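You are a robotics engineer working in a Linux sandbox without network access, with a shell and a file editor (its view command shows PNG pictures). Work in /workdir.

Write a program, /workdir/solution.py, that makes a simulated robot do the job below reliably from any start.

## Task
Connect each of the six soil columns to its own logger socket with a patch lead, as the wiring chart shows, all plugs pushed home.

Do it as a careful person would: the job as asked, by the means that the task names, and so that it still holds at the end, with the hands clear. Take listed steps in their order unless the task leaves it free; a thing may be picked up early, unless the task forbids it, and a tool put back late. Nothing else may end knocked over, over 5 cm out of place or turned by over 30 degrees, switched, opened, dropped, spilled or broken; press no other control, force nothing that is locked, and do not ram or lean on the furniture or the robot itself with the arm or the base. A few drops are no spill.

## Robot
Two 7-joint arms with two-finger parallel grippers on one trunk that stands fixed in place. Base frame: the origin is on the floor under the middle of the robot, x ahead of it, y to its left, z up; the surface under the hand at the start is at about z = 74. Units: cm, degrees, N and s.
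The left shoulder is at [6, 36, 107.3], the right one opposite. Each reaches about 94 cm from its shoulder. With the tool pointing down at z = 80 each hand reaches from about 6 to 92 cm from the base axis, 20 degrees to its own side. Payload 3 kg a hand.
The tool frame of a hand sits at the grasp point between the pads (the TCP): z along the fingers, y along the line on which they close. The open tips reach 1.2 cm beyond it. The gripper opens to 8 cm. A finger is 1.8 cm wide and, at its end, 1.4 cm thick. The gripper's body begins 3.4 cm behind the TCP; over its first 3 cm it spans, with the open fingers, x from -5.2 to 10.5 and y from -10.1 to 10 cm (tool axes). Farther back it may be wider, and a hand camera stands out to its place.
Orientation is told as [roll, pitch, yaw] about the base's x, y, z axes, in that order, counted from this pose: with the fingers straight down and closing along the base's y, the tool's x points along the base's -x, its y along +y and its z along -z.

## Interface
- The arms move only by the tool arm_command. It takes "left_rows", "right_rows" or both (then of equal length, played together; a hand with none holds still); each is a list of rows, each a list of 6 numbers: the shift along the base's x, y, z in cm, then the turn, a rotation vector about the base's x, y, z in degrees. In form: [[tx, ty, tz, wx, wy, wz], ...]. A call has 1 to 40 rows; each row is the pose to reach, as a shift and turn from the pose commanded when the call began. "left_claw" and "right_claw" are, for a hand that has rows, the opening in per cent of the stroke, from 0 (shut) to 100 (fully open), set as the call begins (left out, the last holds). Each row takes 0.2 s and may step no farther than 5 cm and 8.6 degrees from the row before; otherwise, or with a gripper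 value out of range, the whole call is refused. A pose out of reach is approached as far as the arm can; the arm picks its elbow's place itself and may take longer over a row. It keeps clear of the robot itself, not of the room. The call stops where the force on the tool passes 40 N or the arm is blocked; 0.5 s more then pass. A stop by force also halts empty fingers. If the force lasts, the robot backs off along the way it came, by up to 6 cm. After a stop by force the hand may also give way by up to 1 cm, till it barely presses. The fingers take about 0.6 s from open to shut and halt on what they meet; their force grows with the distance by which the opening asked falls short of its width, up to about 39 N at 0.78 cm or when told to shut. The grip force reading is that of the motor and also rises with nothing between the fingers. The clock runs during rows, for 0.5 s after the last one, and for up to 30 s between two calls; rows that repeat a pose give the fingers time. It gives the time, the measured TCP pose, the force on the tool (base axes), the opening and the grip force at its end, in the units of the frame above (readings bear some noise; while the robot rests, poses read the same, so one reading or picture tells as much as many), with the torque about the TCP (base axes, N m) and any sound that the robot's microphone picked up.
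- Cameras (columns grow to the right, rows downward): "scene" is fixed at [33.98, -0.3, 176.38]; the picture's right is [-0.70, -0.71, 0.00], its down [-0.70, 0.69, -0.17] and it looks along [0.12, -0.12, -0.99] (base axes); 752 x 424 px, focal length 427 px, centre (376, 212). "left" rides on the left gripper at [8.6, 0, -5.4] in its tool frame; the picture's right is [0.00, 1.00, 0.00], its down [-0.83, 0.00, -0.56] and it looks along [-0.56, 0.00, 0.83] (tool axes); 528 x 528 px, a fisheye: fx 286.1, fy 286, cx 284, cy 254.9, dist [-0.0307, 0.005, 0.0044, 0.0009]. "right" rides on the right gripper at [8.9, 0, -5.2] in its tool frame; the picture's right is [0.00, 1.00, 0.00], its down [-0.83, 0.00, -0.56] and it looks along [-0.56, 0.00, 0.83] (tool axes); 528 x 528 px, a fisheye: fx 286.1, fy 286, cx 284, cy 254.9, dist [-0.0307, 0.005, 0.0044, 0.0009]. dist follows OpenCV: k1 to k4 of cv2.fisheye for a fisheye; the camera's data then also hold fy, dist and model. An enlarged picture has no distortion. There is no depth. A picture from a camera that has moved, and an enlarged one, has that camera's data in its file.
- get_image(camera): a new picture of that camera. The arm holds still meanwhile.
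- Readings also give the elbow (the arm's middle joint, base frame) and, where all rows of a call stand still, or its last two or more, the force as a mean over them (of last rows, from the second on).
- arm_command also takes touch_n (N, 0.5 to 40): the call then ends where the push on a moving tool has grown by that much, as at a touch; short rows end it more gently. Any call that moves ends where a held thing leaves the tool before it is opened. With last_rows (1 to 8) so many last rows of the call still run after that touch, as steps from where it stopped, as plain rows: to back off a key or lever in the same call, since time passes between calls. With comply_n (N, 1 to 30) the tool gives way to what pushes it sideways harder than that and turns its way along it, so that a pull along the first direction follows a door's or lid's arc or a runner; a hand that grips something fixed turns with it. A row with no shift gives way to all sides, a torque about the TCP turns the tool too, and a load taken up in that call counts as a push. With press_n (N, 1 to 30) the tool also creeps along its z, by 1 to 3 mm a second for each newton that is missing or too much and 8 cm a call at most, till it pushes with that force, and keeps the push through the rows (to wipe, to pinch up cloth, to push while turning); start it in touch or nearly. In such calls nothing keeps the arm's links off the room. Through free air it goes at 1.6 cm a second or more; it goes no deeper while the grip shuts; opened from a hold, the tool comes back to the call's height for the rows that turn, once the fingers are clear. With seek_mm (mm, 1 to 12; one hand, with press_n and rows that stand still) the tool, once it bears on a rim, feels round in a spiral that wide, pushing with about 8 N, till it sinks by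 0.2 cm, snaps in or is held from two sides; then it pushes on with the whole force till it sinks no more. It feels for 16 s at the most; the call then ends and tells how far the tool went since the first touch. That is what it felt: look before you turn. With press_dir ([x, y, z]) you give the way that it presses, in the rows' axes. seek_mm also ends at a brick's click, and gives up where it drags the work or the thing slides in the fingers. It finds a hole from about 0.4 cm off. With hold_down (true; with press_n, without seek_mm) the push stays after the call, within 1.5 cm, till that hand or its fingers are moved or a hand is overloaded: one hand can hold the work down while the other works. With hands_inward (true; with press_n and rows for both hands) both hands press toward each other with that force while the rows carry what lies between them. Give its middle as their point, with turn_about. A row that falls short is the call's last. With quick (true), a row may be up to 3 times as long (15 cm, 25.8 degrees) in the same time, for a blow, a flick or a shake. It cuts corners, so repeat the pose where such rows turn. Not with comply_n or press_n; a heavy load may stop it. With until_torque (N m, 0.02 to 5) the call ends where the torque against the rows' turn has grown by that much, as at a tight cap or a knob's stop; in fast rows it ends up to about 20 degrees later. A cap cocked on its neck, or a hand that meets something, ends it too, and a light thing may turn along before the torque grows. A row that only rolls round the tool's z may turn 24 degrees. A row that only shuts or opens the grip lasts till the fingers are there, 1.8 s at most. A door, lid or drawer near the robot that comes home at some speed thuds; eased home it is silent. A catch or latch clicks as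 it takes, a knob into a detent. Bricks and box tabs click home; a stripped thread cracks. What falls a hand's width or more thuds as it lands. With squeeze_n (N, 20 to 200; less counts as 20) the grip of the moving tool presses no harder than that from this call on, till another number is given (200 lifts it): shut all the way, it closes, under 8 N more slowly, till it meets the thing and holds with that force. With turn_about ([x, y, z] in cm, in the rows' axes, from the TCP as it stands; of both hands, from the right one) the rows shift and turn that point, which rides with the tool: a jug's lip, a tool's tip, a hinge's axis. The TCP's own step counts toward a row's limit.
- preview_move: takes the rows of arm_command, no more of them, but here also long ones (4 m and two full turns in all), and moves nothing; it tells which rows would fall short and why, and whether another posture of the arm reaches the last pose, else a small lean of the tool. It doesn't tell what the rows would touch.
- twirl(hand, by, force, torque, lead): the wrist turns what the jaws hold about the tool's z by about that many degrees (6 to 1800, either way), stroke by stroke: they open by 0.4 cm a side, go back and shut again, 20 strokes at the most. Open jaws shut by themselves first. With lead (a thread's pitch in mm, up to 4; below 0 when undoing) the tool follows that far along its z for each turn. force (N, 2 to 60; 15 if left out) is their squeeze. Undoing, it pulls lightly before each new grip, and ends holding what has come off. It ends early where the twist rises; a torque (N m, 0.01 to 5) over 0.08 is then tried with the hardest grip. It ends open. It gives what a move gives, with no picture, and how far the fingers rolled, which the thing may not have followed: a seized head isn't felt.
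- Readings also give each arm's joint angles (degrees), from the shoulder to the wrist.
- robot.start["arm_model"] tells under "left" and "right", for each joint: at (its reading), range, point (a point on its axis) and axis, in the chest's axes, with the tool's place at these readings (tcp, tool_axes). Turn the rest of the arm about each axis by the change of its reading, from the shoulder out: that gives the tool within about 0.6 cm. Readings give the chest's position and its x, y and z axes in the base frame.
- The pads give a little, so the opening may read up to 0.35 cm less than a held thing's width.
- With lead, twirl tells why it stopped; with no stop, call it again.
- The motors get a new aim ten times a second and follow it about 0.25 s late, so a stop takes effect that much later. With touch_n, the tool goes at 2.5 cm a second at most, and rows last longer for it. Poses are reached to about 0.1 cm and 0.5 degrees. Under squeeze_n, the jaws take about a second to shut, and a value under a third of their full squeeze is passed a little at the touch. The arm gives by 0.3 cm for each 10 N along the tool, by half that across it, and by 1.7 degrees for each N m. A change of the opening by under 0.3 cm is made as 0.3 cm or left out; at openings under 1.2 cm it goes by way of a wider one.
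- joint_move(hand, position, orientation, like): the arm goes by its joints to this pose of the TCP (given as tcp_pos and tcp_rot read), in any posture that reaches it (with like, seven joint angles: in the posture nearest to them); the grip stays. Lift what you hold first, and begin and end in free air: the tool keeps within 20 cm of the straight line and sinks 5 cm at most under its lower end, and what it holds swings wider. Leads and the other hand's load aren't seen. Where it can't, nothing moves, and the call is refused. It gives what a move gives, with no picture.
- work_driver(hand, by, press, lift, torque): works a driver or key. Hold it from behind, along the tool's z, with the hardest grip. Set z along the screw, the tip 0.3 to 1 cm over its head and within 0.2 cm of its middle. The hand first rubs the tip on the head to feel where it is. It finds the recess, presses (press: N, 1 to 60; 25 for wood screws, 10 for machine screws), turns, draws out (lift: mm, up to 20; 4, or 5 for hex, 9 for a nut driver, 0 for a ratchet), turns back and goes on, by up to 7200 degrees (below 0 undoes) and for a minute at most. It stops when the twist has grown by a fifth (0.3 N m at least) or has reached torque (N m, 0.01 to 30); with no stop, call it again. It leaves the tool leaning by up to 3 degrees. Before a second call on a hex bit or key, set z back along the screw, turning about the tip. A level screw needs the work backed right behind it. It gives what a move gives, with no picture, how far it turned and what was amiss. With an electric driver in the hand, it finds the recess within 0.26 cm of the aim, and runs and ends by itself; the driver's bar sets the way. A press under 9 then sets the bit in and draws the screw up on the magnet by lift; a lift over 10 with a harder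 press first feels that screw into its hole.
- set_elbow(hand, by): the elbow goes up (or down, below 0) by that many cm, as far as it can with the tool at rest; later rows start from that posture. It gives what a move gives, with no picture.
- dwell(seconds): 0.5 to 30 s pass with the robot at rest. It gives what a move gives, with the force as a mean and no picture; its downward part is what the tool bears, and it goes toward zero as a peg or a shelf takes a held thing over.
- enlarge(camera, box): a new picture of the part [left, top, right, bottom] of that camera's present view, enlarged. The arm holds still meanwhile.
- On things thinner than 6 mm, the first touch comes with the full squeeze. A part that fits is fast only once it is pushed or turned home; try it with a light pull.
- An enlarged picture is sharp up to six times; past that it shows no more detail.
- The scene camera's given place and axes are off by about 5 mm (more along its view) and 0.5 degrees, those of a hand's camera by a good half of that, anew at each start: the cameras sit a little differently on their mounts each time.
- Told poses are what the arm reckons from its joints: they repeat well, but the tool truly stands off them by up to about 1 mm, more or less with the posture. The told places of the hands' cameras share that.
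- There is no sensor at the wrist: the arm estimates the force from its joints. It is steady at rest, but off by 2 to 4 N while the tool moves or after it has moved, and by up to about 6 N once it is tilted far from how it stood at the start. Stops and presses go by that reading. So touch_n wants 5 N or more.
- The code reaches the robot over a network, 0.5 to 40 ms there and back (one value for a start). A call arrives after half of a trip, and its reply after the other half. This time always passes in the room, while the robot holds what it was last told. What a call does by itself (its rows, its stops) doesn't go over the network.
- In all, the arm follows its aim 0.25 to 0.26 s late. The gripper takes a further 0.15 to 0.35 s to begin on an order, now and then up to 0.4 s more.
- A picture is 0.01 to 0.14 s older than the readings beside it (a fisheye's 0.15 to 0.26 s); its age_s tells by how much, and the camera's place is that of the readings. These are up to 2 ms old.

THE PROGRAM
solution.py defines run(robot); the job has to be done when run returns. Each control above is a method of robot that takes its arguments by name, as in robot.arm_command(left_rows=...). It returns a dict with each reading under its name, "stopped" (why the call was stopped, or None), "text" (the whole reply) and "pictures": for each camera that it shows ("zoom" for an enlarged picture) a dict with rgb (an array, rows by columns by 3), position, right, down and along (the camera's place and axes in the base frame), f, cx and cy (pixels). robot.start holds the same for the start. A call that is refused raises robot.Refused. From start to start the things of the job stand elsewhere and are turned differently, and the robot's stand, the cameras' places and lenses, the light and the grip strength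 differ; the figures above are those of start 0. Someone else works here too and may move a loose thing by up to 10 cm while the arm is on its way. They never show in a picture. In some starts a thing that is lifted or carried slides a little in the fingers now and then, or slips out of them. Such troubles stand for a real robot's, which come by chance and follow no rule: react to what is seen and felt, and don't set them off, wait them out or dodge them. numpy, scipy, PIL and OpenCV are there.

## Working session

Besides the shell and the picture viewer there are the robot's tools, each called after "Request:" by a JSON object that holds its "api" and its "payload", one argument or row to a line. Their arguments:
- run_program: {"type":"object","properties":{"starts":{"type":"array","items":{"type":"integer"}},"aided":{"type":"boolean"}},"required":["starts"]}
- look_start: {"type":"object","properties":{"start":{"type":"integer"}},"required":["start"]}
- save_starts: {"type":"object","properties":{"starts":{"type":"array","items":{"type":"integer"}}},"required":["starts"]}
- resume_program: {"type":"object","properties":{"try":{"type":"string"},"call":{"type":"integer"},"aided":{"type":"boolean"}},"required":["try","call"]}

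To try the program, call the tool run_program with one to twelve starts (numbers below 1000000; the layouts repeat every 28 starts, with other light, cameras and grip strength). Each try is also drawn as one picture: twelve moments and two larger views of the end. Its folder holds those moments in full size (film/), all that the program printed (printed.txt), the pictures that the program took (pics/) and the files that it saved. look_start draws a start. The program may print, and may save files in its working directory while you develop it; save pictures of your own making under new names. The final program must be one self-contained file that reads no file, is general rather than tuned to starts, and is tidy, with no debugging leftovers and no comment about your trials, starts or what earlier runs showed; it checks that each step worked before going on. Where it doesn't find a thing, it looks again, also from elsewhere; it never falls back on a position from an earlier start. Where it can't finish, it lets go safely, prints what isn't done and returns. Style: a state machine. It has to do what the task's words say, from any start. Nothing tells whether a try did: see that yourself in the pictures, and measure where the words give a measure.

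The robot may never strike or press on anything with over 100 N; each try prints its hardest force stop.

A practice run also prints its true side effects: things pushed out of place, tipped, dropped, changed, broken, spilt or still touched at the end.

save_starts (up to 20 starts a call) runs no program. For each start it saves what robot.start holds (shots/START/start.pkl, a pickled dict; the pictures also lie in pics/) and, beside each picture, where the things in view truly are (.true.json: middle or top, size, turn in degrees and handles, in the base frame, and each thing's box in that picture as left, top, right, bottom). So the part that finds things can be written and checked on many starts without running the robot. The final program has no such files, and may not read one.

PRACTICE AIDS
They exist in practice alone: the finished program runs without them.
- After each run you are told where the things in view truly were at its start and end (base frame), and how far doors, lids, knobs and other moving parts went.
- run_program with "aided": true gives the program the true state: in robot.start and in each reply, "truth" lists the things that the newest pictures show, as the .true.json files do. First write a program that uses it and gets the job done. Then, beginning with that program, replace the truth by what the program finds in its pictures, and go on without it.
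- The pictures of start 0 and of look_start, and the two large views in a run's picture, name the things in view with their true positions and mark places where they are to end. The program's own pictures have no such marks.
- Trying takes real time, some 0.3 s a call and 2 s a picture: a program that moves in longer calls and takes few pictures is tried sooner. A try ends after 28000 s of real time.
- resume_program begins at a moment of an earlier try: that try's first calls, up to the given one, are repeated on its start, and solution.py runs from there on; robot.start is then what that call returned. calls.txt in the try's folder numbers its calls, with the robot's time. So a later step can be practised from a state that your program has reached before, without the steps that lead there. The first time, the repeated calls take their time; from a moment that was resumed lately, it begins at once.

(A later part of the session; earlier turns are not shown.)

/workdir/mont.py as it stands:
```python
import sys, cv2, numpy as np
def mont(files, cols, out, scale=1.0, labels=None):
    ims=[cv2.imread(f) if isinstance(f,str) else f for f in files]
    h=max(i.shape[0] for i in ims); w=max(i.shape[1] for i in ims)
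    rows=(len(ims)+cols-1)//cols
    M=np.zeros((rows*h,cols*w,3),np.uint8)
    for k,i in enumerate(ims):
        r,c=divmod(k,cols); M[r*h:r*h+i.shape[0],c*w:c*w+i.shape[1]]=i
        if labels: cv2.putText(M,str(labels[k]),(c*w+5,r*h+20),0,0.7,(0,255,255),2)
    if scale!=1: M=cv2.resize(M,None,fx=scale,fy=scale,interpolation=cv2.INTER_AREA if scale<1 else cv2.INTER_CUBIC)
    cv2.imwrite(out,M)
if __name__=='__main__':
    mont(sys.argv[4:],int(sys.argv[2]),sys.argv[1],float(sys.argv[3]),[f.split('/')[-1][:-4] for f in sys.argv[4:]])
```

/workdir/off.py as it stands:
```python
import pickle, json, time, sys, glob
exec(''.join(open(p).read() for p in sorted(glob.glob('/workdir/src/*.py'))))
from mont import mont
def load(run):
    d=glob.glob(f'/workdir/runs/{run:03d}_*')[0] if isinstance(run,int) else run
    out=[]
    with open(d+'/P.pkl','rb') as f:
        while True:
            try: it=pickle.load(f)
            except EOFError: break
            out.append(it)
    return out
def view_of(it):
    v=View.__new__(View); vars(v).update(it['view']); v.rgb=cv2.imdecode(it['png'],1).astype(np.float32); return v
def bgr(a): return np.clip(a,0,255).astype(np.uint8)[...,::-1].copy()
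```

```bash
cd /workdir && cat src/d_job.py | tail -n +291; cat dev.py; cat st.py; cat sh.py
```

```text
        hand.move(end, touch_n=GUARD_N)
        self.let_go()
        self.misses.clear()
        self.last_seen[self.colour] = self.rig.local(start.xyz)[1]
        return self.choose_lead

    # Checking and ending

    def check_all(self):
        self.inspect(self.plugged)
        work_left = any(map(self.open_sockets, self.wiring)) or any(self.reseats[index] < self.MAX_RESEATS for index in self.proud)
        return self.choose_lead if work_left else None

    def recover(self):
        self.setbacks += 1
        self.slacken()
        self.let_go()
        return self.choose_lead

    def finish(self):
        for step in ([self.let_go] if self.rig else []) + [hand.park for hand in self.hands]:
            try:
                step()
            except (Setback, self.robot.Refused) as trouble:
                print(f"Setback: {trouble}")
        home = self.plugged.keys() - self.proud.keys()
        undone = [index - 5 for index in COLUMN_SOCKETS if not {index, self.chart.get(index)} <= home]
        print(f"Not connected: columns {undone}, counted from the left." if undone else "All six columns are connected.")

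    # Helpers

    def start_afresh(self):
        self.setbacks, self.bad_spots = 0, []
        self.misses.clear()

    def open_sockets(self, colour):
        return [index for index in self.wiring[colour] if index not in self.plugged]

    def tethers(self):
        """The sockets that hold the present lead."""
        return [index for index, colour in self.plugged.items() if colour == self.colour]

    def home_pose(self, index, short=0.0):
        """The hand's pose that holds a plug in this socket, that far short of home."""
        return grip_pose(Plug(self.rig.point(SEATED_U - short, SOCKET_V[index], SOCKET_W), self.rig.yaw, 1.0))

    def has_room(self, pose, margin):
        return hand_clearance(self.rig, pose, self.plugged) > margin

    def hand_for(self, *poses, bias=6.0):
        """The hand that gets to all these poses most easily, with a bias to the working one; or None."""
        able = [hand for hand in self.hands if hand.strain(*poses) < OUT_OF_REACH]
        return min(able, default=None,
                   key=lambda hand: hand.strain(*poses) + 15.0 * self.misses[hand] - bias * (hand is self.hand))

    def use(self, hand):
        """Make this the working hand, with the other one out of the way."""
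        for other in self.hands:
            if other is not hand:
                other.park()
        self.hand = hand
        return hand

    def view_from(self, hand, pose):
        self.use(hand).travel(pose)
        return hand.look()

    def overview(self, v, hand=None):
        pose = self.rig.pose(-14.0, v, 26.0, tilt=-15.0)
        hand = self.use(hand or self.hand_for(pose, bias=20.0) or self.hand)
        hand.retire(pose)
        view = hand.look()
        hand.white = bench_colour(view, self.rig)
        return BenchMap(view, self.rig, hand.white, (-33.0, 0.3), (max(v - 36.0, -52.0), min(v + 36.0, 52.0)), 0.1)

    def close_map(self, point, height=BODY_HALF_WIDTH):
        u, v, _ = self.rig.local(point)
        view = self.hand.look_closely(self.rig.point(u, v, height), 110)
        return BenchMap(view, self.rig, self.hand.white, (u - 5.0, min(u + 5.0, 1.0)), (v - 5.0, v + 5.0), 0.05, height)

    def loose_plugs(self, bench):
        seated = [bench.cell_of(self.rig.point(SEATED_U, SOCKET_V[index], SOCKET_W)) for index in self.tethers()]
        return [plug for plug in bench.plugs(self.colour)
                if all(np.linalg.norm(bench.cell_of(plug.xyz) - cell) * bench.cell > 2.0 for cell in seated)]

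    def grasp(self, grip, part, widths):
        hand = self.hand
        hand.go(grip._replace(xyz=grip.xyz + 3.0 * UP))
        hand.move(grip, step=0.5, touch_n=7.0)
        if hand.xyz[2] > grip.xyz[2] + 0.35:
            raise Setback("the fingers met something on the way down")
        hand.set_gap(0.0)
        if not widths[0] < hand.gap < widths[1]:
            raise Setback(f"the fingers closed to {hand.gap} cm, not on the {self.colour} {part} alone")

    def slacken(self):
        """Give way to whatever has stopped the working hand, keeping in front of the rig."""
        hand = self.hand
        pull = hand.force * [1.0, 1.0, 0.0]
        u, v, w = self.rig.local(hand.xyz + 7.0 * pull / max(np.linalg.norm(pull), 4.0))
        if hand.stopped and w > 4.0:
            hand.move(Pose(self.rig.point(np.clip(u, -26.0, -13.0), v, w), hand.yaw, hand.tilt), touch_n=GUARD_N)

    def let_go(self):
        """Lay down whatever the working hand carries, open the fingers and lift them free."""
        hand = self.hand
        u, v, w = self.rig.local(hand.xyz)
        if hand.shut and hand.gap > 0.1 and w > 3.0 and self.socket not in self.plugged:
            hand.move(Pose(self.rig.point(min(u, -13.0), v, w), hand.yaw, hand.tilt), touch_n=GUARD_N)
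            hand.move(Pose(np.r_[hand.xyz[:2], BENCH_Z + tip_drop(hand.tilt) + 0.6], hand.yaw, hand.tilt), touch_n=GUARD_N)
        if hand.shut:
            hand.set_gap(max(OPEN_GAP, hand.gap + 0.8))
        if hand.xyz[2] < BENCH_Z + 10.0:
            hand.move(Pose(np.r_[hand.xyz[:2], BENCH_Z + 12.0], hand.yaw, hand.tilt), touch_n=GUARD_N)

    def inspect(self, expected, known_home=False):
        """Look at these sockets from above and note whether the expected plugs are in them and home.

        A plug that was just heard to snap in is home; where it shows is the mark for later looks.
        """
        for index in sorted(expected, key=lambda index: (self.inspector(index) is not self.hand, SOCKET_V[index])):
            colour, hand = expected[index], self.use(self.inspector(index))
            reading = self.shortfall(index, colour)
            self.plugged.pop(index, None)
            self.proud.pop(index, None)
            if reading is None:
                continue
            self.plugged[index] = colour
            if known_home and abs(reading) < 0.5:
                self.home_marks[index] = hand, reading
            marks = [self.home_marks[index]] if index in self.home_marks else self.home_marks.values()
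            short = reading - np.median([mark for _, mark in marks] or [0.0])
            if short > 0.2:
                self.proud[index] = short
        if expected is self.plugged:
            for hand in self.hands:
                hand.heard_pop = False

    def inspector(self, index):
        if index in self.home_marks:
            return self.home_marks[index][0]
        return self.hand_for(self.rig.pose(-5.0, SOCKET_V[index], 18.0), bias=40.0) or self.hand

    def shortfall(self, index, colour):
        """How far the plug in this socket shows short of home, or None if no such plug shows there."""
        hand, middle = self.hand, self.rig.point(SEATED_U, SOCKET_V[index], SOCKET_W)
        for u, aside in ((-5.0, 0.0), (-4.0, 4.0), (-4.0, -4.0)):
            hand.travel(self.rig.pose(u, SOCKET_V[index] + aside, 18.0))
            view = hand.look_closely(middle, 60)
            bench = BenchMap(view, self.rig, hand.white, (-6.0, 1.0), SOCKET_V[index] + np.array([-2.5, 2.5]), 0.05, SOCKET_W)
            for plug in bench.plugs(colour):
                along, across, _ = (middle - plug.xyz) @ self.rig.axes
                if abs(across) < 0.5 and abs(wrap(plug.yaw - self.rig.yaw)) < 15.0 and -0.5 < along < 1.8:
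                    return along
        return None

    def choose_cable_grip(self):
        """Hand, pose and opening that take the cable near the awkward plug, and the cable's length between."""
        bench, plug = self.bench, self.plug
        spots = bench.cable(self.colour, self.loose_plugs(bench))
        if not spots:
            raise Setback(f"the {self.colour} lead is not to be seen")
        if plug:
            lengths = BODY_HALF_LENGTH + BOOT_LENGTH + lengths_along(spots, plug.xyz - 2.5 * heading(plug.yaw))
        else:
            lengths = lengths_along(spots, self.rig.socket((self.tethers() or [self.socket])[0]))
            lengths = lengths[lengths < LEAD_LENGTH + 10.0].max(initial=0.0) + 5.0 - lengths
        others, best = bench.others(self.colour), (np.inf,)
        for index in np.argsort(lengths):
            spot, length = spots[index], lengths[index]
            toll = length + 3.0 * max(length - 18.0, 0.0) * len(self.tethers())
            toll += 12.0 * sum(np.linalg.norm((spot.xyz - bad)[:2]) < 2.0 for bad in self.bad_spots)
            if toll > best[0] or not spot.plain or length < 4.0 or self.rig.local(spot.xyz)[0] < -30.0:
                continue
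            clutter = others | bench.leads[self.colour] & ~bench.patch(spot.xyz, spot.yaw, (-2.5, 2.5), 0.9)
            for skew in (0.0, -20.0, 20.0, -35.0, 35.0):
                room = bench.patch(spot.xyz, spot.yaw + skew, (-1.0, 1.0), cable_gap(skew) / 2 + FINGER_THICKNESS)
                cost = toll + 0.15 * abs(skew) + 25.0 * bench.area(room & clutter)
                for tilt, flip, hand in product((0.0, 10.0, 18.0), (0.0, 180.0), self.hands):
                    if cost + 0.2 * tilt < best[0]:
                        xyz = np.r_[spot.xyz[:2], BENCH_Z + tip_drop(tilt) + 0.03]
                        pose = hand.unwound(Pose(xyz, spot.yaw + skew + flip, tilt))
                        total = cost + 0.2 * tilt + 0.4 * (hand.strain(pose) - 50.0) + 0.02 * abs(hand.twist(pose))
                        if total < best[0] and hand.strain(pose) < OUT_OF_REACH and self.has_room(pose, 0.6):
                            best = total, hand, pose, cable_gap(skew), length
        if len(best) == 1:
            raise Setback(f"there is no place to take the {self.colour} cable")
        return best[1:]

    def choose_laying(self, grip, length):
        """The poses between which the working hand descends to lay the dangling plug on bare bench."""
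        bench, rig, hand = self.bench, self.rig, self.hand
        length = min(length, 27.0)
        trailing = grip.yaw if self.plug is None else bearing(self.plug.xyz - grip.xyz)
        others = bench.others(self.colour)
        room = sum(weight * np.minimum(ndimage.distance_transform_edt(bench.seen & ~mask) * bench.cell, most)
                   for mask, weight, most in ((others, 0.7, 3.0), (others & bench.bodies, 0.8, 7.0)))
        home, best = self.home_pose(self.socket), (np.inf,)
        for row, column, yaw in product(range(round(7.0 / bench.cell), round(26.0 / bench.cell), round(1.5 / bench.cell)),
                                        range(0, room.shape[1], round(2.0 / bench.cell)),
                                        rig.yaw + np.arange(-90.0, 91.0, 15.0)):
            place, turn = bench.points[row, column], wrap(yaw - trailing)
            start = Pose(np.r_[place[:2], BENCH_Z + length + 4.0], grip.yaw + turn, 0.0)
            end = Pose(np.r_[(place - length * heading(yaw))[:2], BENCH_Z + 2.2], start.yaw, 0.0)
            span = max((np.linalg.norm(pose.xyz - rig.socket(index)) for index in self.tethers() for pose in (start, end)),
                       default=0.0)
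            u, v, _ = rig.local(end.xyz)
            cost = (0.06 * np.linalg.norm(end.xyz - grip.xyz) + 0.012 * abs(turn) - room[row, column]
                    - 0.08 * (u + rig.local(place)[0]) + max(span + length + 8.0 - LEAD_LENGTH, 0.0))
            if cost < best[0] and u > -29.0 and max(abs(v), abs(rig.local(place)[1])) < 39.0:
                pick = grip_pose(Plug(place, yaw, 1.0))
                cost += 0.1 * (min(other.strain(pick, home) for other in self.hands) + hand.strain(start, end) - 100.0)
                if (cost < best[0] and hand.strain(start, end) < OUT_OF_REACH and self.has_room(end, 2.0)
                        and abs(hand.twist(grip) + turn) < 160.0 and self.has_room(pick, 1.5 + 0.12 * length)):
                    best = cost, start, end
        if len(best) == 1:
            raise Setback(f"there is no place to lay the {self.colour} plug")
        return best[1:]


def run(robot):
    Job(robot).run()


# ---- development harness ----
import pickle as _pickle, inspect as _inspect, time as _time
_LOG = open('log.txt', 'w')
_PICS = []
def log(*a):
    _print(*a, file=_LOG, flush=True)
_print = print
def _stack(skip=('new', 'travel', 'command', 'move', 'go', 'look', 'look_closely', '_command', '_look', '<module>', '<listcomp>', '_stack')):
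    names = []
    f = _inspect.currentframe()
    while f is not None and f.f_code.co_name != 'run':
        if f.f_code.co_name not in skip: names.append(f.f_code.co_name)
        f = f.f_back
    return '<'.join(names[:3])
_old_command, _old_look = Hand.command, Hand.look
_N = [0]
def _command(self, rows, gap=None, **options):
    shown = dict(options)
    o = _old_command(self, rows, gap, **options)
    _N[0] += 1
    extra = [l[:160] for l in o['text'].split('\n') if l and not l.startswith(('left_', 'right_', 'chest', 't:', 'left j', 'right j', 'stops so', 'stopped'))]
    log(f"#{_N[0]} t{o['t']:.0f} {self.name[0]} {_stack()} n{len(rows)}", shown or '', '' if gap is None else f'gap>{gap:.1f}', '->', np.round(self.xyz, 2), f'y{self.yaw:.1f} t{self.tilt:.1f} F', self.force, 'gap', self.gap, (o['stopped'] or '')[:70], extra or '', 'SNAP' * heard(o, 'snap'), 'POP' * heard(o, 'pop'))
    return o
def _look(self, box=None):
    v = _old_look(self, box)
    _N[0] += 1
    d = {k: x for k, x in vars(v).items() if k != 'rgb'}
    ok, png = cv2.imencode('.png', v.rgb.astype(np.uint8))
    item = dict(view=d, png=png, tag=_stack(), n=_N[0], hand=self.name, xyz=self.xyz, axes=self.axes, yaw=self.yaw, tilt=self.tilt, gap=self.gap, mount=self.mount_error.copy(), note=dict(NOTE))
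    with open('P.pkl', 'ab') as f: _pickle.dump(item, f)
    log(f"#{_N[0]} pic {self.name[0]} {_stack()}")
    return v
NOTE = {}
_old_straighten = Hand.straighten
def _straighten(self, pose):
    before = np.round(self.joints).astype(int).tolist()
    _N[0] += 1
    _old_straighten(self, pose)
    log(f"#{_N[0]} straighten {self.name[0]}", before, '->', np.round(self.joints).astype(int).tolist())
Hand.straighten = _straighten
Hand.command, Hand.look = _command, _look

def _fmt(x):
    if isinstance(x, np.ndarray): return str(np.round(x, 2).tolist())
    if isinstance(x, (float, np.floating)): return f'{x:.2f}'
    if isinstance(x, (tuple, list)): return '(' + ', '.join(map(_fmt, x)) + ')'
    return getattr(x, '__name__', None) or getattr(x, 'name', None) or str(x)
def _trace(owner, name, state=False):
    old = owner[name] if isinstance(owner, dict) else getattr(owner, name)
    def new(*a, **k):
        if state:
            j = a[0]
            log(f'== {name} {j.colour} socket {j.socket} plug', _fmt(j.plug and (j.rig.local(j.plug.xyz), j.plug.yaw, j.plug.score)))
            NOTE.update(colour=j.colour, socket=j.socket, plugged=dict(j.plugged), rig=j.rig and (j.rig.origin, j.rig.yaw), white={h.name: h.white for h in j.hands})
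            _COUNT[name] += 1
        try:
            r = old(*a, **k)
        except Setback as e:
            if state: log('!! SETBACK', e)
            raise
        if not state: log(f'   {name}', _fmt(r))
        return r
    new.__name__ = name
    if isinstance(owner, dict): owner[name] = new
    else: setattr(owner, name, new)
_COUNT = Counter()
for _n in 'calibrate find_rig measure_rig read_chart plan_wiring survey pick carry insert push_home release reseat haul check_all recover'.split(): _trace(Job, _n, True)
for _n in 'shortfall loose_plugs choose_cable_grip choose_laying'.split(): _trace(Job, _n)
for _n in 'fit_plug measure_mount match_soils is_covered'.split(): _trace(globals(), _n)
def print(*a):
    log('PRINT', *a)
    if not str(a[0]).startswith('Setback'): _print(*a, {k: _COUNT[k] for k in ('pick', 'haul', 'push_home', 'reseat', 'recover')})
_old_choose = Job.choose_lead
def _choose(self):
    if _COUNT['recover'] >= 10 or _COUNT['haul'] >= 16:
        log('DEV ABORT')
        return None
    return _old_choose(self)
Job.choose_lead = _choose
import sys,re
# compact story of a run
for d in sys.argv[1:]:
    print('#####',d)
    out=[]; lastpic=''; cov=''; n=''
    for l in open(f'runs/{d}/log.txt'):
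        m=re.match(r'#(\d+) pic . (\w+)',l)
        if m and m.group(2)=='overview': lastpic=m.group(1)
        m=re.match(r'#(\d+)',l)
        if m: n=m.group(1)
        if 'is_covered' in l: cov+='C' if 'True' in l else 'f'
        if l.startswith('== survey'): cov=''
        m=re.match(r'== (pick|haul|reseat) (\w+) socket (\d+) plug (.*)',l)
        if m:
            p=re.findall(r'-?[\d.]+',m.group(4))
            ps=f'({float(p[0]):.0f},{float(p[1]):.0f},{float(p[3]):.0f}°,{p[4][1:]})' if p else 'None'
            out.append(f"\n@{lastpic} {m.group(1)} {m.group(2)[:2]}{m.group(3)} {ps} {cov}")
        m=re.match(r'\s+choose_cable_grip \((\w).*, ([\d.]+)\)$',l)
        if m: out.append(f' {m.group(1)} L{float(m.group(2)):.0f}')
        if l.startswith('!! SETBACK'): out.append(f' !!{n} '+l[11:].strip()[:60])
        if 'POP' in l: out.append(f' POP{n}')
        if 'passed its limit' in l: out.append(f' FORCE{n}')
        if l.startswith('== release'): out.append(' ok')
    print(''.join(out))
from off import *
# sh.py RUN cols scale n1 n2 ...
r=sys.argv[1]; P={p['n']:p for p in load(int(r) if r.isdigit() else r)}
ns=[int(a) for a in sys.argv[4:]]
mont([bgr(view_of(P[n]).rgb) for n in ns],int(sys.argv[2]),'v/a.png',float(sys.argv[3]),ns)
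```

```bash
cd /workdir && cat src/b_rig.py
```

```text
class Rig:
    """Where the logger and the columns stand."""

    def __init__(self, origin, yaw):
        self.origin, self.yaw = np.array(origin, float), yaw
        self.axes = np.column_stack([heading(yaw), heading(yaw + 90.0), UP])
        self.inward, self.leftward = self.axes[:, 0], self.axes[:, 1]

    def point(self, u, v, w=0.0):
        return self.origin + self.axes @ [u, v, w]

    def local(self, points):
        return (points - self.origin) @ self.axes

    def socket(self, index):
        return self.point(0.0, SOCKET_V[index], SOCKET_W)

    def pose(self, u, v, w, yaw=0.0, tilt=0.0):
        return Pose(self.point(u, v, w), self.yaw + yaw, tilt)


def hand_hull():
    """Points on the outside of the hand (tool frame), fingers left out."""
    def block(xs, ys, zs):
        return np.stack(np.meshgrid(xs, ys, zs), axis=-1).reshape(-1, 3)

    across = np.linspace(-10.2, 10.2, 18)
    turns = np.radians(np.arange(0, 360, 20))
    return np.vstack([block([-2.0, 0.0, 2.0], across, [-3.4]),
                      block([-2.7, 2.7], across, [-6.0]),
                      block([-3.2, 3.2], across, [-9.5]),
                      block([-5.2, -4.0], np.linspace(-2.2, 2.2, 5), [-4.55, -8.8]),
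                      block([7.0, 8.8, 10.5], [-1.8, 0.0, 1.8], [-4.5, -8.0]),
                      np.column_stack([6.0 * np.cos(turns), 6.0 * np.sin(turns), np.full(len(turns), -11.0)])])


HAND_HULL = hand_hull()


def hand_clearance(rig, pose, plugged, gap=3.0):
    """Least distance between the hand at this pose and the rig with its plugged-in plugs."""
    reach = gap / 2 + FINGER_THICKNESS
    fingers = [(x, y, FINGER_REACH) for x in (-FINGER_HALF_WIDTH, FINGER_HALF_WIDTH) for y in (-reach, 0.0, reach)]
    u, v, w = rig.local(pose.xyz + np.vstack([HAND_HULL, fingers]) @ tool_axes(pose.yaw, pose.tilt).T).T

    def to_block(front, middle, half_width, top):
        gaps = np.array([front - u, np.abs(v - middle) - half_width, w - top])
        return np.where(gaps.max(axis=0) > 0, np.linalg.norm(np.maximum(gaps, 0), axis=0), gaps.max(axis=0))

    distances = [to_block(0.0, 0.0, LOGGER_HALF_WIDTH, LOGGER_HEIGHT), to_block(0.0, 0.0, 39.0, 0.4)]
    for middle in SOCKET_V[COLUMN_SOCKETS]:
        distances.append(to_block(0.0, middle, 1.7, SOCKET_W + 1.7))
        distances.append(np.maximum(np.hypot(u - COLUMN_U, v - middle) - COLUMN_RADIUS, w - COLUMN_HEIGHT))
    distances += [to_block(-4.5, SOCKET_V[index], 0.8, SOCKET_W + 0.6) for index in plugged]
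    return float(np.min(distances))


def find_logger(views):
    """Rough place of the rig from the logger's green top, or None."""
    cell = 0.3
    points = grid(np.array([0.0, 0.0, BENCH_Z + LOGGER_HEIGHT]), heading(0), (30, 105), heading(90), (-60, 60), cell)
    green = np.zeros(points.shape[:2], np.float32)
    for view in views:
        hue, saturation, value = cv2.split(cv2.cvtColor(view.colours(points) / 255.0, cv2.COLOR_RGB2HSV))
        green += (hue > 135) & (hue < 195) & (saturation > 0.3) & (value > 0.12)
    offsets = grid(np.zeros(3), heading(0), (-18, 18), heading(90), (-18, 18), cell)
    best_area, best = 60.0, None
    for yaw in np.arange(-30.0, 30.1, 1.5):
        u, v = offsets @ heading(yaw), np.abs(offsets @ heading(yaw + 90.0))
        top = (u > 0) & (u < LOGGER_DEPTH) & (v < LOGGER_HALF_WIDTH)
        rim = (u > -1.5) & (u < LOGGER_DEPTH + 1.5) & (v < LOGGER_HALF_WIDTH + 1.5)
        area = cv2.filter2D(green, -1, (2.0 * top - rim).astype(np.float32)) * cell ** 2
        index = np.unravel_index(np.argmax(area), area.shape)
        if area[index] > best_area:
            best_area, best = area[index], Rig([*points[index][:2], BENCH_Z], yaw)
    return best


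def find_hole(view, rig, place, reach, ring=(0.36, 0.52)):
    """Pixel of a round dark hole in a plain face within reach of the given place, or None."""
    cell = 0.025
    span = (-reach - 0.6, reach + 0.6)
    points = grid(place, UP, span, rig.leftward, span, cell)
    grey = view.colours(points).mean(axis=2)
    if grey.min() <= 0.0:
        return None
    wide = cv2.GaussianBlur(grey, (0, 0), 0.36 / cell)
    dip = (1.0 - cv2.GaussianBlur(grey, (0, 0), 0.12 / cell) / wide) * (np.linalg.norm(points - place, axis=2) < reach)
    index = np.unravel_index(np.argmax(dip), dip.shape)
    radius = np.linalg.norm(points - points[index], axis=2)
    rim = cv2.GaussianBlur(grey, (0, 0), 0.04 / cell)[(radius > ring[0]) & (radius < ring[1])]
    if dip[index] < 0.12 or rim.std() > 0.09 * rim.mean():
        return None
    weights = np.maximum(0.88 * rim.mean() - grey, 0.0) * (radius < ring[0])
    return view.project(np.tensordot(weights, points, 2) / weights.sum())


def fit_rig(views, rough):
    """Exact place of the rig from the socket holes in close views, or None."""
    dips = []
    for view in views:
        grey = view.rgb.mean(axis=2) + 1.0
        dips.append(np.clip(1.0 - cv2.GaussianBlur(grey, (0, 0), 1.5) / cv2.GaussianBlur(grey, (0, 0), 5.0), 0.0, 0.15))
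    span = np.arange(-2.0, 2.01, 0.1)
    shifts = np.stack(np.meshgrid(span, span, [-0.3, 0.0, 0.3]), axis=-1).reshape(-1, 1, 3)
    best_score, rig = -1.0, rough
    for yaw in rough.yaw + np.arange(-4.5, 4.51, 0.25):
        holes = np.array([Rig(rough.origin, yaw).socket(index) for index in range(12)])
        scores = sum(sample(dip, view.project(holes + shifts)).sum(axis=1) for view, dip in zip(views, dips))
        if scores.max() > best_score:
            best_score, rig = scores.max(), Rig(rough.origin + shifts[np.argmax(scores), 0], yaw)
    for reach in (0.7, 0.4):
        found = [(view, index, find_hole(view, rig, rig.socket(index), reach)) for view in views for index in range(12)
                 if np.linalg.norm(rig.socket(index) - view.position) < 33.0]
        found = [item for item in found if item[2] is not None]
        if len(found) < 10:
            return None

        def misfit(params):
            return np.concatenate([view.project(Rig(params[:3], params[3]).socket(index)) - pixel
                                   for view, index, pixel in found])

        params = least_squares(misfit, np.r_[rig.origin, rig.yaw], loss="soft_l1").x
        rig = Rig(params[:3], params[3])
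    return Rig([*params[:2], BENCH_Z], params[3]) if np.percentile(np.abs(misfit(params)), 80) < 3.5 else None


def bench_colour(view, rig):
    """The bench's colour in this picture; colours are judged relative to it."""
    colours = view.colours(grid(rig.origin, rig.inward, (-28, -2), rig.leftward, (-36, 36), 0.5)).reshape(-1, 3)
    return np.median(colours[colours.min(axis=1) > 25.0], axis=0)


def read_swatches(view, rig):
    """Colours of the row of six swatches on the chart, socket 1 first."""
    slope = np.sin(np.radians(CHART_LEAN)) * rig.inward + np.cos(np.radians(CHART_LEAN)) * UP
    pitch, half_width, half_height = 32, 4, 6
    best_score, best = -1.0, None
    for scale in np.arange(0.8, 1.25, 0.015):
        image = view.colours(grid(rig.point(SWATCH_U, 0.0, SWATCH_W), slope, (-10, 10), -rig.leftward, (-40, 40),
                                  scale * SWATCH_PITCH / pitch))
        logs = np.log(image + 10.0)
        size = (2 * half_width + 1, 2 * half_height + 1)
        inside = cv2.blur(logs, size)
        uneven = np.sqrt(np.maximum(cv2.blur(logs ** 2, size) - inside ** 2, 0.0).sum(axis=2))
        beside, below = cv2.blur(logs, (3, size[1])), cv2.blur(logs, (size[0], 2))
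        card = [np.roll(beside, 11, 1), np.roll(beside, -11, 1), np.roll(below, 12, 0), np.roll(below, -12, 0)]
        contrast = np.min([np.linalg.norm(inside - side, axis=2) for side in card], axis=0)
        boxed = np.clip(contrast - uneven - np.linalg.norm(card[0] - card[1], axis=2), 0.0, 0.3)
        boxed = np.sqrt(cv2.blur(boxed, (3, 3)).clip(0.0))
        for rise in np.arange(-4.0, 4.1, 0.5):
            steps = np.round(np.outer(np.arange(6) - 2.5, [rise, pitch])).astype(int)
            score = sum(np.roll(boxed, tuple(-step), (0, 1)) for step in steps)
            if score.max() > best_score:
                rows, columns = ((np.unravel_index(np.argmax(score), score.shape) + steps) % score.shape).T
                best_score, best = score.max(), cv2.blur(image, (5, 7))[rows, columns]
    return best / bench_colour(view, rig)


def soil_colour(view, rig, index):
    top = grid(rig.point(COLUMN_U, SOCKET_V[index], SOIL_HEIGHT), rig.inward, (-1.2, 1.2), rig.leftward, (-1.2, 1.2), 0.2)
    return np.median(view.colours(top), axis=(0, 1)) / bench_colour(view, rig)


def match_soils(soils, swatches):
    """The swatch for each soil, the worst colour misfit and the margin over the next best pairing."""
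    def features(colours):
        logs = np.log(np.asarray(colours) + 0.03)
        logs -= logs.mean(axis=0)
        return logs - 0.6 * logs.mean(axis=1, keepdims=True)

    cost = np.sum((features(soils)[:, None] - features(swatches)[None]) ** 2, axis=2)
    order = linear_sum_assignment(cost)[1]
    margin = min(cost[a, order[b]] + cost[b, order[a]] - cost[a, order[a]] - cost[b, order[b]]
                 for a in range(6) for b in range(a))
    return tuple(map(int, order)), float(cost[range(6), order].max()), float(margin)
```

```bash
cd /workdir && python3 st.py 015_start30 015_start31 015_start32 015_start33 015_start34 015_start35
```

```text
##### 015_start30

@28 haul or5 (-4,-9,120°,.54) ff r L27
@39 pick or5 (-13,-12,99°,.58) ff ok
@59 pick or10 (-23,-10,117°,.83) f ok
@85 haul pu0 (-2,3,-108°,.34) ff l L28
@96 pick pu0 (-14,5,-97°,.49) fC ok
@115 pick pu7 (-22,4,-105°,.78) f ok
@144 pick bl3 (-15,-2,93°,.40) ff ok
@164 pick bl11 (-21,0,87°,.64) f ok
@186 pick gr2 (-17,13,-85°,.65) Cf ok
@209 haul gr6 (-11,13,-55°,.42) C l L9 !!214 the fingers closed to 0.0 cm, not on the green cable alone
@218 pick gr6 (-8,17,-12°,.61) f ok
@238 pick re4 (-23,10,-86°,.68) ff ok
@262 haul re8 None  l L7
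@279 pick re8 (-27,5,161°,.65) f ok
@302 pick ye1 (-23,-5,68°,.65) ff ok
@324 pick ye9 (-32,1,137°,.57) f ok
##### 015_start31

@28 haul or5 (-8,-8,70°,.48) ff r L4
@39 pick or5 (-5,-15,34°,.46) ff ok
@58 pick or10 (-11,-8,51°,.56) f ok
@79 haul pu0 (-8,3,-72°,.46) ff r L8
@93 haul pu0 (-5,4,-44°,.52) ff r L5
@104 haul pu0 (-7,2,-41°,.45) ff r L4
@115 haul pu0 (-8,1,-55°,.54) ff r L7
@127 haul pu0 (-8,2,-54°,.47) ff r L8
@139 haul pu0 (-9,-5,-58°,.45) CC r L4
@150 haul pu0 (-9,-11,-55°,.53) CC r L7
@161 haul pu0 (-11,-10,-83°,.51) CC r L7 !!165 the fingers met something on the way down
@168 haul pu0 (-11,-10,-85°,.48) CC r L10
@184 haul pu0 (-7,-6,-64°,.51) CC r L10
@201 pick bl3 (-16,-3,89°,.41) ff ok
@221 pick bl11 (-19,3,68°,.52) f ok
@241 pick gr2 (-14,9,-92°,.62) ff ok
@260 pick gr6 (-22,13,-102°,.76) f ok
@281 pick re4 (-22,6,-84°,.73) ff ok
@307 haul re8 None  r L7
@324 haul re8 (-1,2,-161°,.61) f r L149 !!326 the red cable is no longer where it was seen
@329 pick re8 (-18,-4,90°,.62) f ok
@350 pick ye1 (-24,-8,68°,.69) ff ok
@370 pick ye9 (-29,13,100°,.49) f ok
@391 haul pu0 (-12,-13,72°,.62) Cf r L6 !!395 the fingers met something on the way down
@398 haul pu0 (-12,-13,69°,.46) Cf r L6 !!402 the fingers met something on the way down
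@409 haul pu0 (-12,-13,-103°,.50) Cf r L9
##### 015_start32

@31 haul bl5 (-4,-13,90°,.36) ff r L26
@44 pick bl5 (-12,-10,86°,.53) ff ok
@66 pick bl10 (-16,-4,71°,.58) f ok
@86 haul pu0 (-5,8,-90°,.49) ff l L27
@99 pick pu0 (-24,-5,-90°,.62) Cf !!103 the fingers met something on the way down
@107 pick pu0 (-24,-5,-90°,.79) Cf !!111 the fingers met something on the way down
@115 haul pu0 (-21,-5,-84°,.80) CC l L4
@127 pick pu0 (-10,9,-52°,.52) ff ok
@146 pick pu7 (-24,-4,-84°,.62) f ok
@169 pick gr2 (-17,2,-104°,.68) ff ok
@191 pick gr6 (-21,3,-98°,.76) f ok
@212 haul or3 (-9,-1,99°,.50) ff r L32 !!217 the fingers met something on the way down
@220 haul or3 (-9,-1,100°,.54) ff r L37
@231 haul or3 (-10,-5,59°,.57) ff r L4 !!235 the fingers met something on the way down
@238 haul or3 (-10,-5,56°,.57) ff r L4
@249 haul or3 (-9,-5,58°,.56) ff r L26
@260 haul or3 (-14,-6,69°,.64) ff r L4
@271 pick or3 (-11,-6,42°,.59) ff ok
@292 pick or11 (-23,-6,62°,.76) f ok
@312 pick re4 (-21,13,-79°,.81) ff ok
@338 haul re8 None  r L7
@358 haul re8 (-6,-1,24°,.58) f r L4 !!362 the fingers met something on the way down
@365 haul re8 (-6,-0,19°,.63) f r L11 !!369 the fingers met something on the way down
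@372 haul re8 (-6,-0,19°,.62) f l L15 !!379 the fingers closed to 0.0 cm, not on the red cable alone
@383 haul re8 (-6,-0,18°,.46) f r L15
@396 haul re8 (-11,-10,6°,.60) C r L4
@407 pick ye1 (-17,-16,107°,.75) ff ok
@433 haul ye9 None  r L8
##### 015_start33

@28 haul or5 (-6,-8,104°,.51) ff r L27
@39 pick or5 (-19,-4,120°,.73) ff ok
@58 pick or10 (-26,-5,98°,.70) f ok
@85 haul pu0 (-6,10,-95°,.55) ff r L49
@97 haul pu0 (-4,2,-39°,.53) ff r L7
@108 pick pu0 (-10,-4,-43°,.56) ff ok
@127 pick pu7 (-30,14,157°,.55) f ok
@156 haul bl3 (-15,-9,95°,.44) ff r L6
@171 haul bl3 (-12,-15,-72°,.45) ff r L9
@186 haul bl3 (-1,-34,178°,.61) ff r L16 !!188 the blue cable is no longer where it was seen
@195 haul bl3 (-2,-33,-63°,.34) ff r L11
@209 pick bl3 (-12,-35,-99°,.36) ff ok
@235 pick bl11 (-18,3,90°,.52) f ok
@255 pick gr2 (-16,5,-103°,.65) ff ok
@277 pick gr6 (-24,4,-111°,.82) f ok
@298 pick re4 (-20,15,-81°,.84) ff ok
@324 haul re8 None  r L7
@346 haul re8 None  r L8 !!359 the fingers closed to 0.0 cm, not on the red cable alone
@367 haul re8 None  r L11 !!380 the fingers closed to 0.0 cm, not on the red cable alone
@388 haul re8 None  r L13 !!401 the fingers closed to 0.0 cm, not on the red cable alone
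@409 haul re8 None  r L16 !!423 the fingers closed to 0.0 cm, not on the red cable alone
@428 pick ye1 (-23,-9,76°,.73) ff ok
@448 haul ye9 (-30,-1,89°,.52) C r L4
@459 pick ye9 (-12,-8,25°,.55) f !!463 the fingers met something on the way down
@466 pick ye9 (-12,-8,25°,.56) f !!470 the fingers met something on the way down
@473 haul ye9 (-12,-8,14°,.53) C r L4
@484 pick ye9 (-13,-10,3°,.58) f !!486 the yellow plug is no longer where it was seen
@489 pick ye9 (-13,-10,6°,.59) f !!491 the yellow plug is no longer where it was seen
@494 haul ye9 (-13,-10,8°,.59) f r L6
@509 haul ye9 (-8,-17,-32°,.34) f r L9 !!515 the right hand did not get to [ 64.6 -36.8  87.5]
##### 015_start34

@28 haul or5 (-9,-6,64°,.57) ff r L5
@39 pick or5 (-11,-8,64°,.57) ff ok
@58 pick or10 (-13,-4,50°,.76) f ok
@78 haul pu0 (-3,12,-55°,.50) ff l L6
@93 haul pu0 (-4,13,-39°,.41) ff l L5
@108 haul pu0 (-7,10,-61°,.57) Cf l L9
@121 haul pu0 (-2,-34,113°,.61) ff r L19 !!124 the purple cable is no longer where it was seen
@130 haul pu0 None  !!136 the purple lead is not to be seen
@141 haul pu0 None  !!147 the purple lead is not to be seen
@149 pick bl3 (-16,-14,64°,.49) ff ok
@168 pick bl11 (-22,-5,65°,.53) f !!172 the fingers met something on the way down
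@175 haul bl11 (-22,-5,57°,.57) C r L13
@186 pick bl11 (-20,-9,79°,.59) f ok
@206 pick gr2 (-15,8,-84°,.68) ff ok
@227 pick gr6 (-20,4,-70°,.79) f ok
@247 pick re4 (-26,8,-107°,.66) ff ok
@276 haul re8 None  r L9
@294 haul re8 (-24,-2,-151°,.77) C r L4
@305 pick re8 (-16,-9,-70°,.67) f ok
@328 pick ye1 (-22,-4,60°,.74) ff ok
@347 pick ye9 (-30,3,121°,.61) f ok
@371 haul pu0 None  !!377 there is no place to take the purple cable
@382 haul pu0 None  !!388 there is no place to take the purple cable
@393 haul pu0 None  !!399 there is no place to take the purple cable
@404 haul pu0 None  !!410 there is no place to take the purple cable
@415 haul pu0 None  !!421 there is no place to take the purple cable
@426 haul pu0 None  !!432 there is no place to take the purple cable
##### 015_start35

@27 haul or5 (-4,-16,60°,.57) Cf r L5
@38 pick or5 (-4,-20,17°,.60) ff ok
@57 pick or10 (-6,-16,28°,.57) f ok
@77 haul pu0 (-4,11,-101°,.50) ff l L51
@89 haul pu0 (-2,13,-37°,.50) ff l L4
@100 pick pu0 (-8,15,-50°,.64) fC ok
@119 haul pu7 (-16,23,-71°,.71) C l L4
@130 pick pu7 (-5,36,18°,.72) f ok
@153 pick bl3 (-16,-5,90°,.47) ff ok
@173 pick bl11 (-22,1,93°,.59) f ok
@193 haul gr2 (-14,8,-97°,.62) CC l L4
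@206 pick gr2 (-11,13,-72°,.69) ff ok
@225 haul gr6 (-18,8,-53°,.76) C l L4 !!229 the fingers met something on the way down
@232 haul gr6 (-18,8,-52°,.70) C l L7 !!236 the fingers met something on the way down
@239 haul gr6 (-18,8,-54°,.70) C l L13 !!243 the fingers met something on the way down
@246 haul gr6 (-18,8,-53°,.65) C l L23 !!250 the fingers met something on the way down
@253 pick re4 (-25,4,-89°,.85) ff ok
@278 haul re8 None  l L8
@298 pick re8 (-15,-8,-57°,.77) f ok
@319 pick ye1 (-24,-16,82°,.72) ff ok
@346 haul ye9 None  r L9
@367 haul ye9 None  r L7
@388 haul ye9 None  r L10 !!399 the fingers closed to 0.0 cm, not on the yellow cable alone
@407 haul ye9 None  r L12 !!418 the fingers closed to 0.0 cm, not on the yellow cable alone
@426 haul ye9 None  r L14 !!437 the fingers closed to 0.0 cm, not on the yellow cable alone
@445 haul ye9 None  r L16 !!456 the fingers closed to 0.0 cm, not on the yellow cable alone
```

```bash
cd /workdir && python3 st.py 015_start36 015_start37 015_start38 015_start39 015_start40 015_start41; ls runs/015_start30 runs/015_start30/film; cat off.py
```

```text
##### 015_start36

@28 haul or5 (-2,-4,114°,.50) ff r L68
@40 haul or5 (-13,6,116°,.74) fC l L7
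@51 pick or5 (-16,8,108°,.70) ff FORCE67 ok
@51 reseat or5 (-16,8,108°,.70) ff ok
@86 pick or10 (-27,9,72°,.76) f ok
@114 haul pu0 (-8,1,-113°,.48) ff l L26
@125 pick pu0 (-15,6,-83°,.62) ff ok
@147 pick pu7 (-22,5,-82°,.80) f ok
@168 haul bl3 (-15,-7,104°,.46) ff r L4
@183 pick bl3 (-12,-11,72°,.42) ff ok
@202 pick bl11 (-22,0,82°,.55) f ok
@227 pick gr2 (-15,15,-95°,.66) ff ok
@247 pick gr6 (-22,6,-73°,.79) f ok
@267 pick re4 (-23,4,-84°,.78) ff ok
@286 pick re8 (-31,-2,-127°,.65) f ok
@308 pick ye1 (-25,-12,90°,.74) ff ok
@334 haul ye9 None  l L8 FORCE355 !!355 something holds the left hand back
@358 pick ye9 (-18,-1,-71°,.73) f ok
@358 reseat ye1 (-18,-1,-71°,.73) f !!405 the fingers closed to 1.54 cm, not on the yellow plug alone
@358 reseat ye1 (-18,-1,-71°,.73) f !!411 the fingers closed to 1.54 cm, not on the yellow plug alone
@358 reseat ye1 (-18,-1,-71°,.73) f !!417 the fingers closed to 1.54 cm, not on the yellow plug alone
##### 015_start37

@28 haul or5 (-6,-8,71°,.55) ff r L6
@39 haul or5 (-9,-5,46°,.63) CC r L4
@50 haul or5 (-8,-12,29°,.65) CC r L4
@63 haul or5 (-8,-12,33°,.63) CC r L7
@74 haul or5 (-8,-12,27°,.65) CC r L15
@85 haul or5 (-3,-5,56°,.50) ff r L5
@96 pick or5 (-7,-8,9°,.56) ff FORCE112 ok
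@96 reseat or5 (-7,-8,9°,.56) ff ok
@129 pick or10 (-11,-8,38°,.57) f !!141 the orange plug has turned in the fingers
@149 pick or10 (-10,-27,-48°,.55) f !!151 the orange plug is no longer where it was seen
@154 haul or10 (-10,-27,-47°,.51) f r L7
@167 haul or10 (-3,-22,-44°,.54) C r L13 !!169 the orange cable is no longer where it was seen
@174 haul or10 (-3,-22,-41°,.54) C r L9 !!180 the right hand did not get to [ 57.6 -45.1  87.4]
@187 haul or10 (-6,-21,-13°,.54) C r L11
@200 haul pu0 (-6,1,-115°,.45) ff l L27
@214 pick pu0 (-10,36,69°,.49) ff ok
@233 pick pu7 (-15,35,86°,.61) f ok
@259 pick bl3 (-18,3,116°,.59) ff ok
@279 pick bl11 (-24,5,91°,.54) f ok
@299 haul gr2 (-14,7,-94°,.68) ff l L10
@312 haul gr2 (-9,20,43°,.59) ff r L17
@324 pick gr2 (-8,10,-25°,.65) fC ok
@343 haul gr6 (-11,19,106°,.52) C r L4
@354 haul gr6 (-4,15,-145°,.63) C r L191 !!359 the fingers closed to 0.0 cm, not on the green cable alone
@363 haul gr6 (-1,8,-161°,.51) f r L21 !!366 the green cable is no longer where it was seen
##### 015_start38

@28 haul or5 (-2,0,113°,.50) ff r L27
@44 haul or5 None  l L5 !!54 the orange cable is no longer where it was seen
@61 pick or5 (-13,-14,135°,.49) ff ok
@85 pick or10 (-6,-13,-3°,.60) f ok
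@106 haul pu0 (-5,8,-118°,.48) ff l L27
@117 pick pu0 (-14,14,-79°,.70) ff ok
@136 haul pu7 (-20,4,-78°,.70) C l L4 !!140 the fingers met something on the way down
@143 haul pu7 (-20,4,-79°,.85) C l L6 !!147 the fingers met something on the way down
@150 haul pu7 (-20,4,-79°,.77) C l L15 !!154 the fingers met something on the way down
@157 haul pu7 (-20,4,-80°,.76) C l L12 !!161 the fingers met something on the way down
@169 haul bl3 (-14,-5,75°,.43) ff r L4
@184 pick bl3 (-12,-11,45°,.41) ff ok
@203 haul bl11 (-18,1,44°,.56) C r L4 !!207 the fingers met something on the way down
@210 haul bl11 (-18,1,36°,.57) C r L17
@221 pick bl11 (-10,-1,16°,.51) f ok
@242 pick re2 (-24,10,-123°,.59) ff ok
@270 haul re6 None  r L7
@288 pick re6 (-23,0,166°,.66) f !!294 the fingers met something on the way down
@299 pick re6 (-23,0,168°,.63) f !!304 the fingers met something on the way down
@309 haul re6 (-23,0,167°,.69) f r L5
@321 haul re6 (-17,2,76°,.64) C r L6 !!325 the fingers met something on the way down
@328 haul re6 (-17,2,75°,.67) C r L8
@339 pick re6 (-14,-0,38°,.63) f ok
@363 haul gr4 (-2,9,23°,.42) CC l L8 !!367 the fingers met something on the way down
##### 015_start39

@28 pick or5 (-11,-4,85°,.61) ff ok
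@47 pick or10 (-15,-3,88°,.70) f ok
@69 haul pu0 (-6,6,-73°,.53) ff l L8
@80 pick pu0 (-8,19,-28°,.63) ff ok
@99 haul pu7 (-5,10,-45°,.71) f l L6
@110 pick pu7 (-6,19,-20°,.61) f ok
@131 pick bl3 (-14,-13,72°,.47) ff ok
@150 pick bl11 (-21,-9,73°,.62) f ok
@171 pick gr2 (-15,8,-76°,.71) ff ok
@190 pick gr6 (-19,7,-68°,.79) f ok
@210 pick re4 (-22,14,-79°,.75) ff ok
@236 haul re8 None  r L7
@256 haul re8 (-6,0,44°,.61) f r L14 !!261 the fingers closed to 0.0 cm, not on the red cable alone
@265 haul re8 (-6,-0,45°,.57) f r L9 !!269 the fingers met something on the way down
@272 haul re8 (-5,-0,45°,.62) f r L14
@283 haul re8 (-10,-8,18°,.58) C r L4
@294 pick re8 (-11,-7,24°,.65) f ok
@316 pick ye1 (-24,-20,71°,.76) ff !!320 the fingers met something on the way down
@323 pick ye1 (-24,-20,73°,.72) ff ok
@347 haul ye9 None  r L9
@370 haul ye9 None  r L7
@388 haul ye9 (-12,-23,-86°,.56) C r L6 !!392 the fingers met something on the way down
@395 pick ye9 (-24,-28,-144°,.68) f ok
##### 015_start40

@28 haul or5 (-8,-3,75°,.57) ff r L5
@39 haul or5 (-9,-4,75°,.55) CC r L9
@50 haul or5 (-12,-4,85°,.57) CC r L8
@61 haul or5 (-10,-5,48°,.67) CC r L4
@72 haul or5 (-9,-6,46°,.63) CC r L4
@83 haul or5 (-10,-4,69°,.66) CC r L19 !!87 the fingers met something on the way down
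@90 haul or5 (-10,-4,68°,.66) CC r L22
@101 pick or5 (-9,-7,47°,.63) ff ok
@122 haul or10 (-9,-0,84°,.62) f r L10 !!126 the fingers met something on the way down
@129 haul or10 (-9,0,84°,.60) f r L7
@140 haul or10 (-5,-9,53°,.54) f r L6
@151 haul or10 (-7,-12,52°,.75) f r L5
@162 pick or10 (-6,-15,36°,.60) f ok
@185 haul pu0 (-4,12,-106°,.49) ff l L27
@198 pick pu0 (-21,9,-75°,.87) ff ok
@217 pick pu7 (-28,4,-106°,.69) f ok
@243 haul bl3 (-17,-14,96°,.42) CC r L4
@254 pick bl3 (-12,-16,91°,.47) fC ok
@273 pick bl11 (-22,-12,117°,.71) f ok
@294 pick gr2 (-17,3,-75°,.81) ff ok
@313 pick gr6 (-24,-2,-69°,.81) f ok
@334 pick re4 (-17,14,-90°,.83) ff ok
@354 pick re8 (-30,-6,-115°,.65) f ok
@377 pick ye1 (-23,-7,72°,.77) ff ok
@401 haul ye9 None  r L8
@422 haul ye9 None  r L7
@439 pick ye9 (-24,-7,-147°,.82) f ok
##### 015_start41

@28 haul or5 (-1,-14,94°,.53) ff r L26
@39 pick or5 (-21,-7,109°,.74) ff ok
@59 pick or10 (-28,-6,107°,.58) f ok
@85 haul pu0 (-3,14,-87°,.53) ff l L27
@96 pick pu0 (-11,12,-90°,.58) fC ok
@115 haul pu7 (-18,14,-72°,.76) C l L18
@127 haul pu7 (-22,24,-135°,.57) C l L11
@139 pick pu7 (-8,35,37°,.59) f ok
@160 pick bl3 (-16,-4,82°,.48) ff ok
@181 pick bl11 (-20,1,79°,.60) f ok
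@201 pick gr2 (-18,4,-74°,.78) ff ok
@223 pick gr6 (-24,-1,-68°,.76) f ok
@243 pick re4 (-21,14,-78°,.77) ff ok
@267 haul re8 None  r L7
@287 haul re8 (-5,-1,24°,.49) f r L10
@298 haul re8 (-1,7,-143°,.61) f !!298 there is no place to take the red cable
@300 haul re8 (-1,16,-178°,.63) f l L17 !!305 the red cable is no longer where it was seen
@309 pick re8 (-26,-4,153°,.55) f ok
@332 pick ye1 (-21,-13,93°,.80) ff ok
@358 haul ye9 None  l L13 !!370 the fingers met something on the way down
@379 haul ye9 None  l L10 FORCE398 !!398 something holds the left hand back FORCE400 !!400 something holds the left hand back FORCE402 !!402 something holds the left hand back FORCE404 !!404 something holds the left hand back FORCE406 !!406 something holds the left hand back FORCE408 !!408 something holds the left hand back FORCE410 !!410 something holds the left hand back FORCE412
runs/015_start30:
P.pkl
calls.txt
film
film.png
log.txt
pics
printed.txt
solution.py

runs/015_start30/film:
00_0s.png
01_27s.png
02_77s.png
03_116s.png
04_144s.png
05_220s.png
06_297s.png
07_430s.png
08_537s.png
09_671s.png
10_930s.png
11_997s.png
import pickle, json, time, sys, glob
exec(''.join(open(p).read() for p in sorted(glob.glob('/workdir/src/*.py'))))
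from mont import mont
def load(run):
    d=glob.glob(f'/workdir/runs/{run:03d}_*')[0] if isinstance(run,int) else run
    out=[]
    with open(d+'/P.pkl','rb') as f:
        while True:
            try: it=pickle.load(f)
            except EOFError: break
            out.append(it)
    return out
def view_of(it):
    v=View.__new__(View); vars(v).update(it['view']); v.rgb=cv2.imdecode(it['png'],1).astype(np.float32); return v
def bgr(a): return np.clip(a,0,255).astype(np.uint8)[...,::-1].copy()
```

View /workdir/runs/015_start30/film.png

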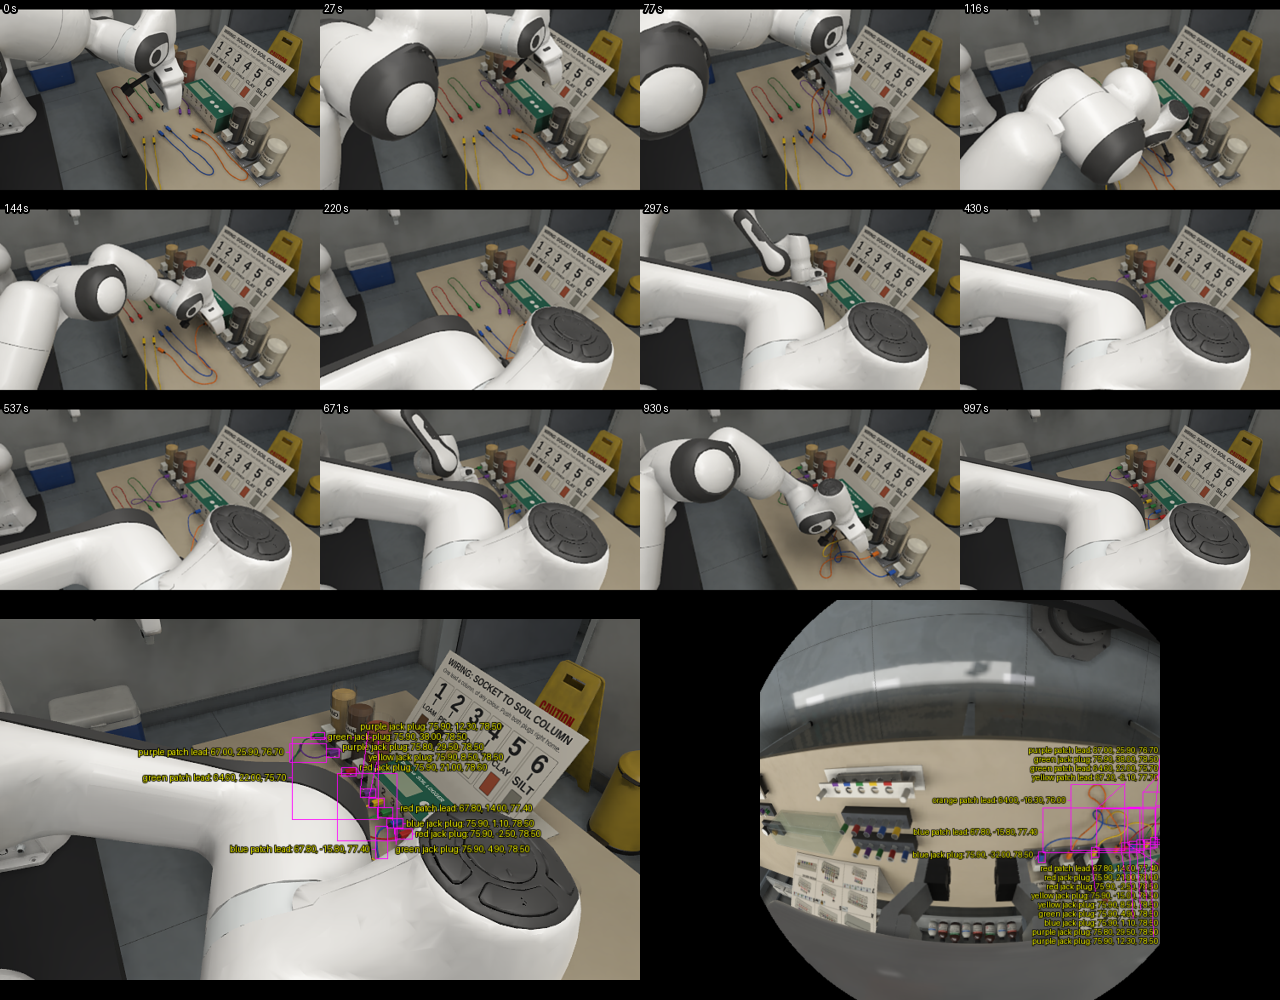

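```bash
cd /workdir && python3 sh.py runs/015_start30 3 1.0 28 39 59 85 96 115
```

```text
(no output)
```

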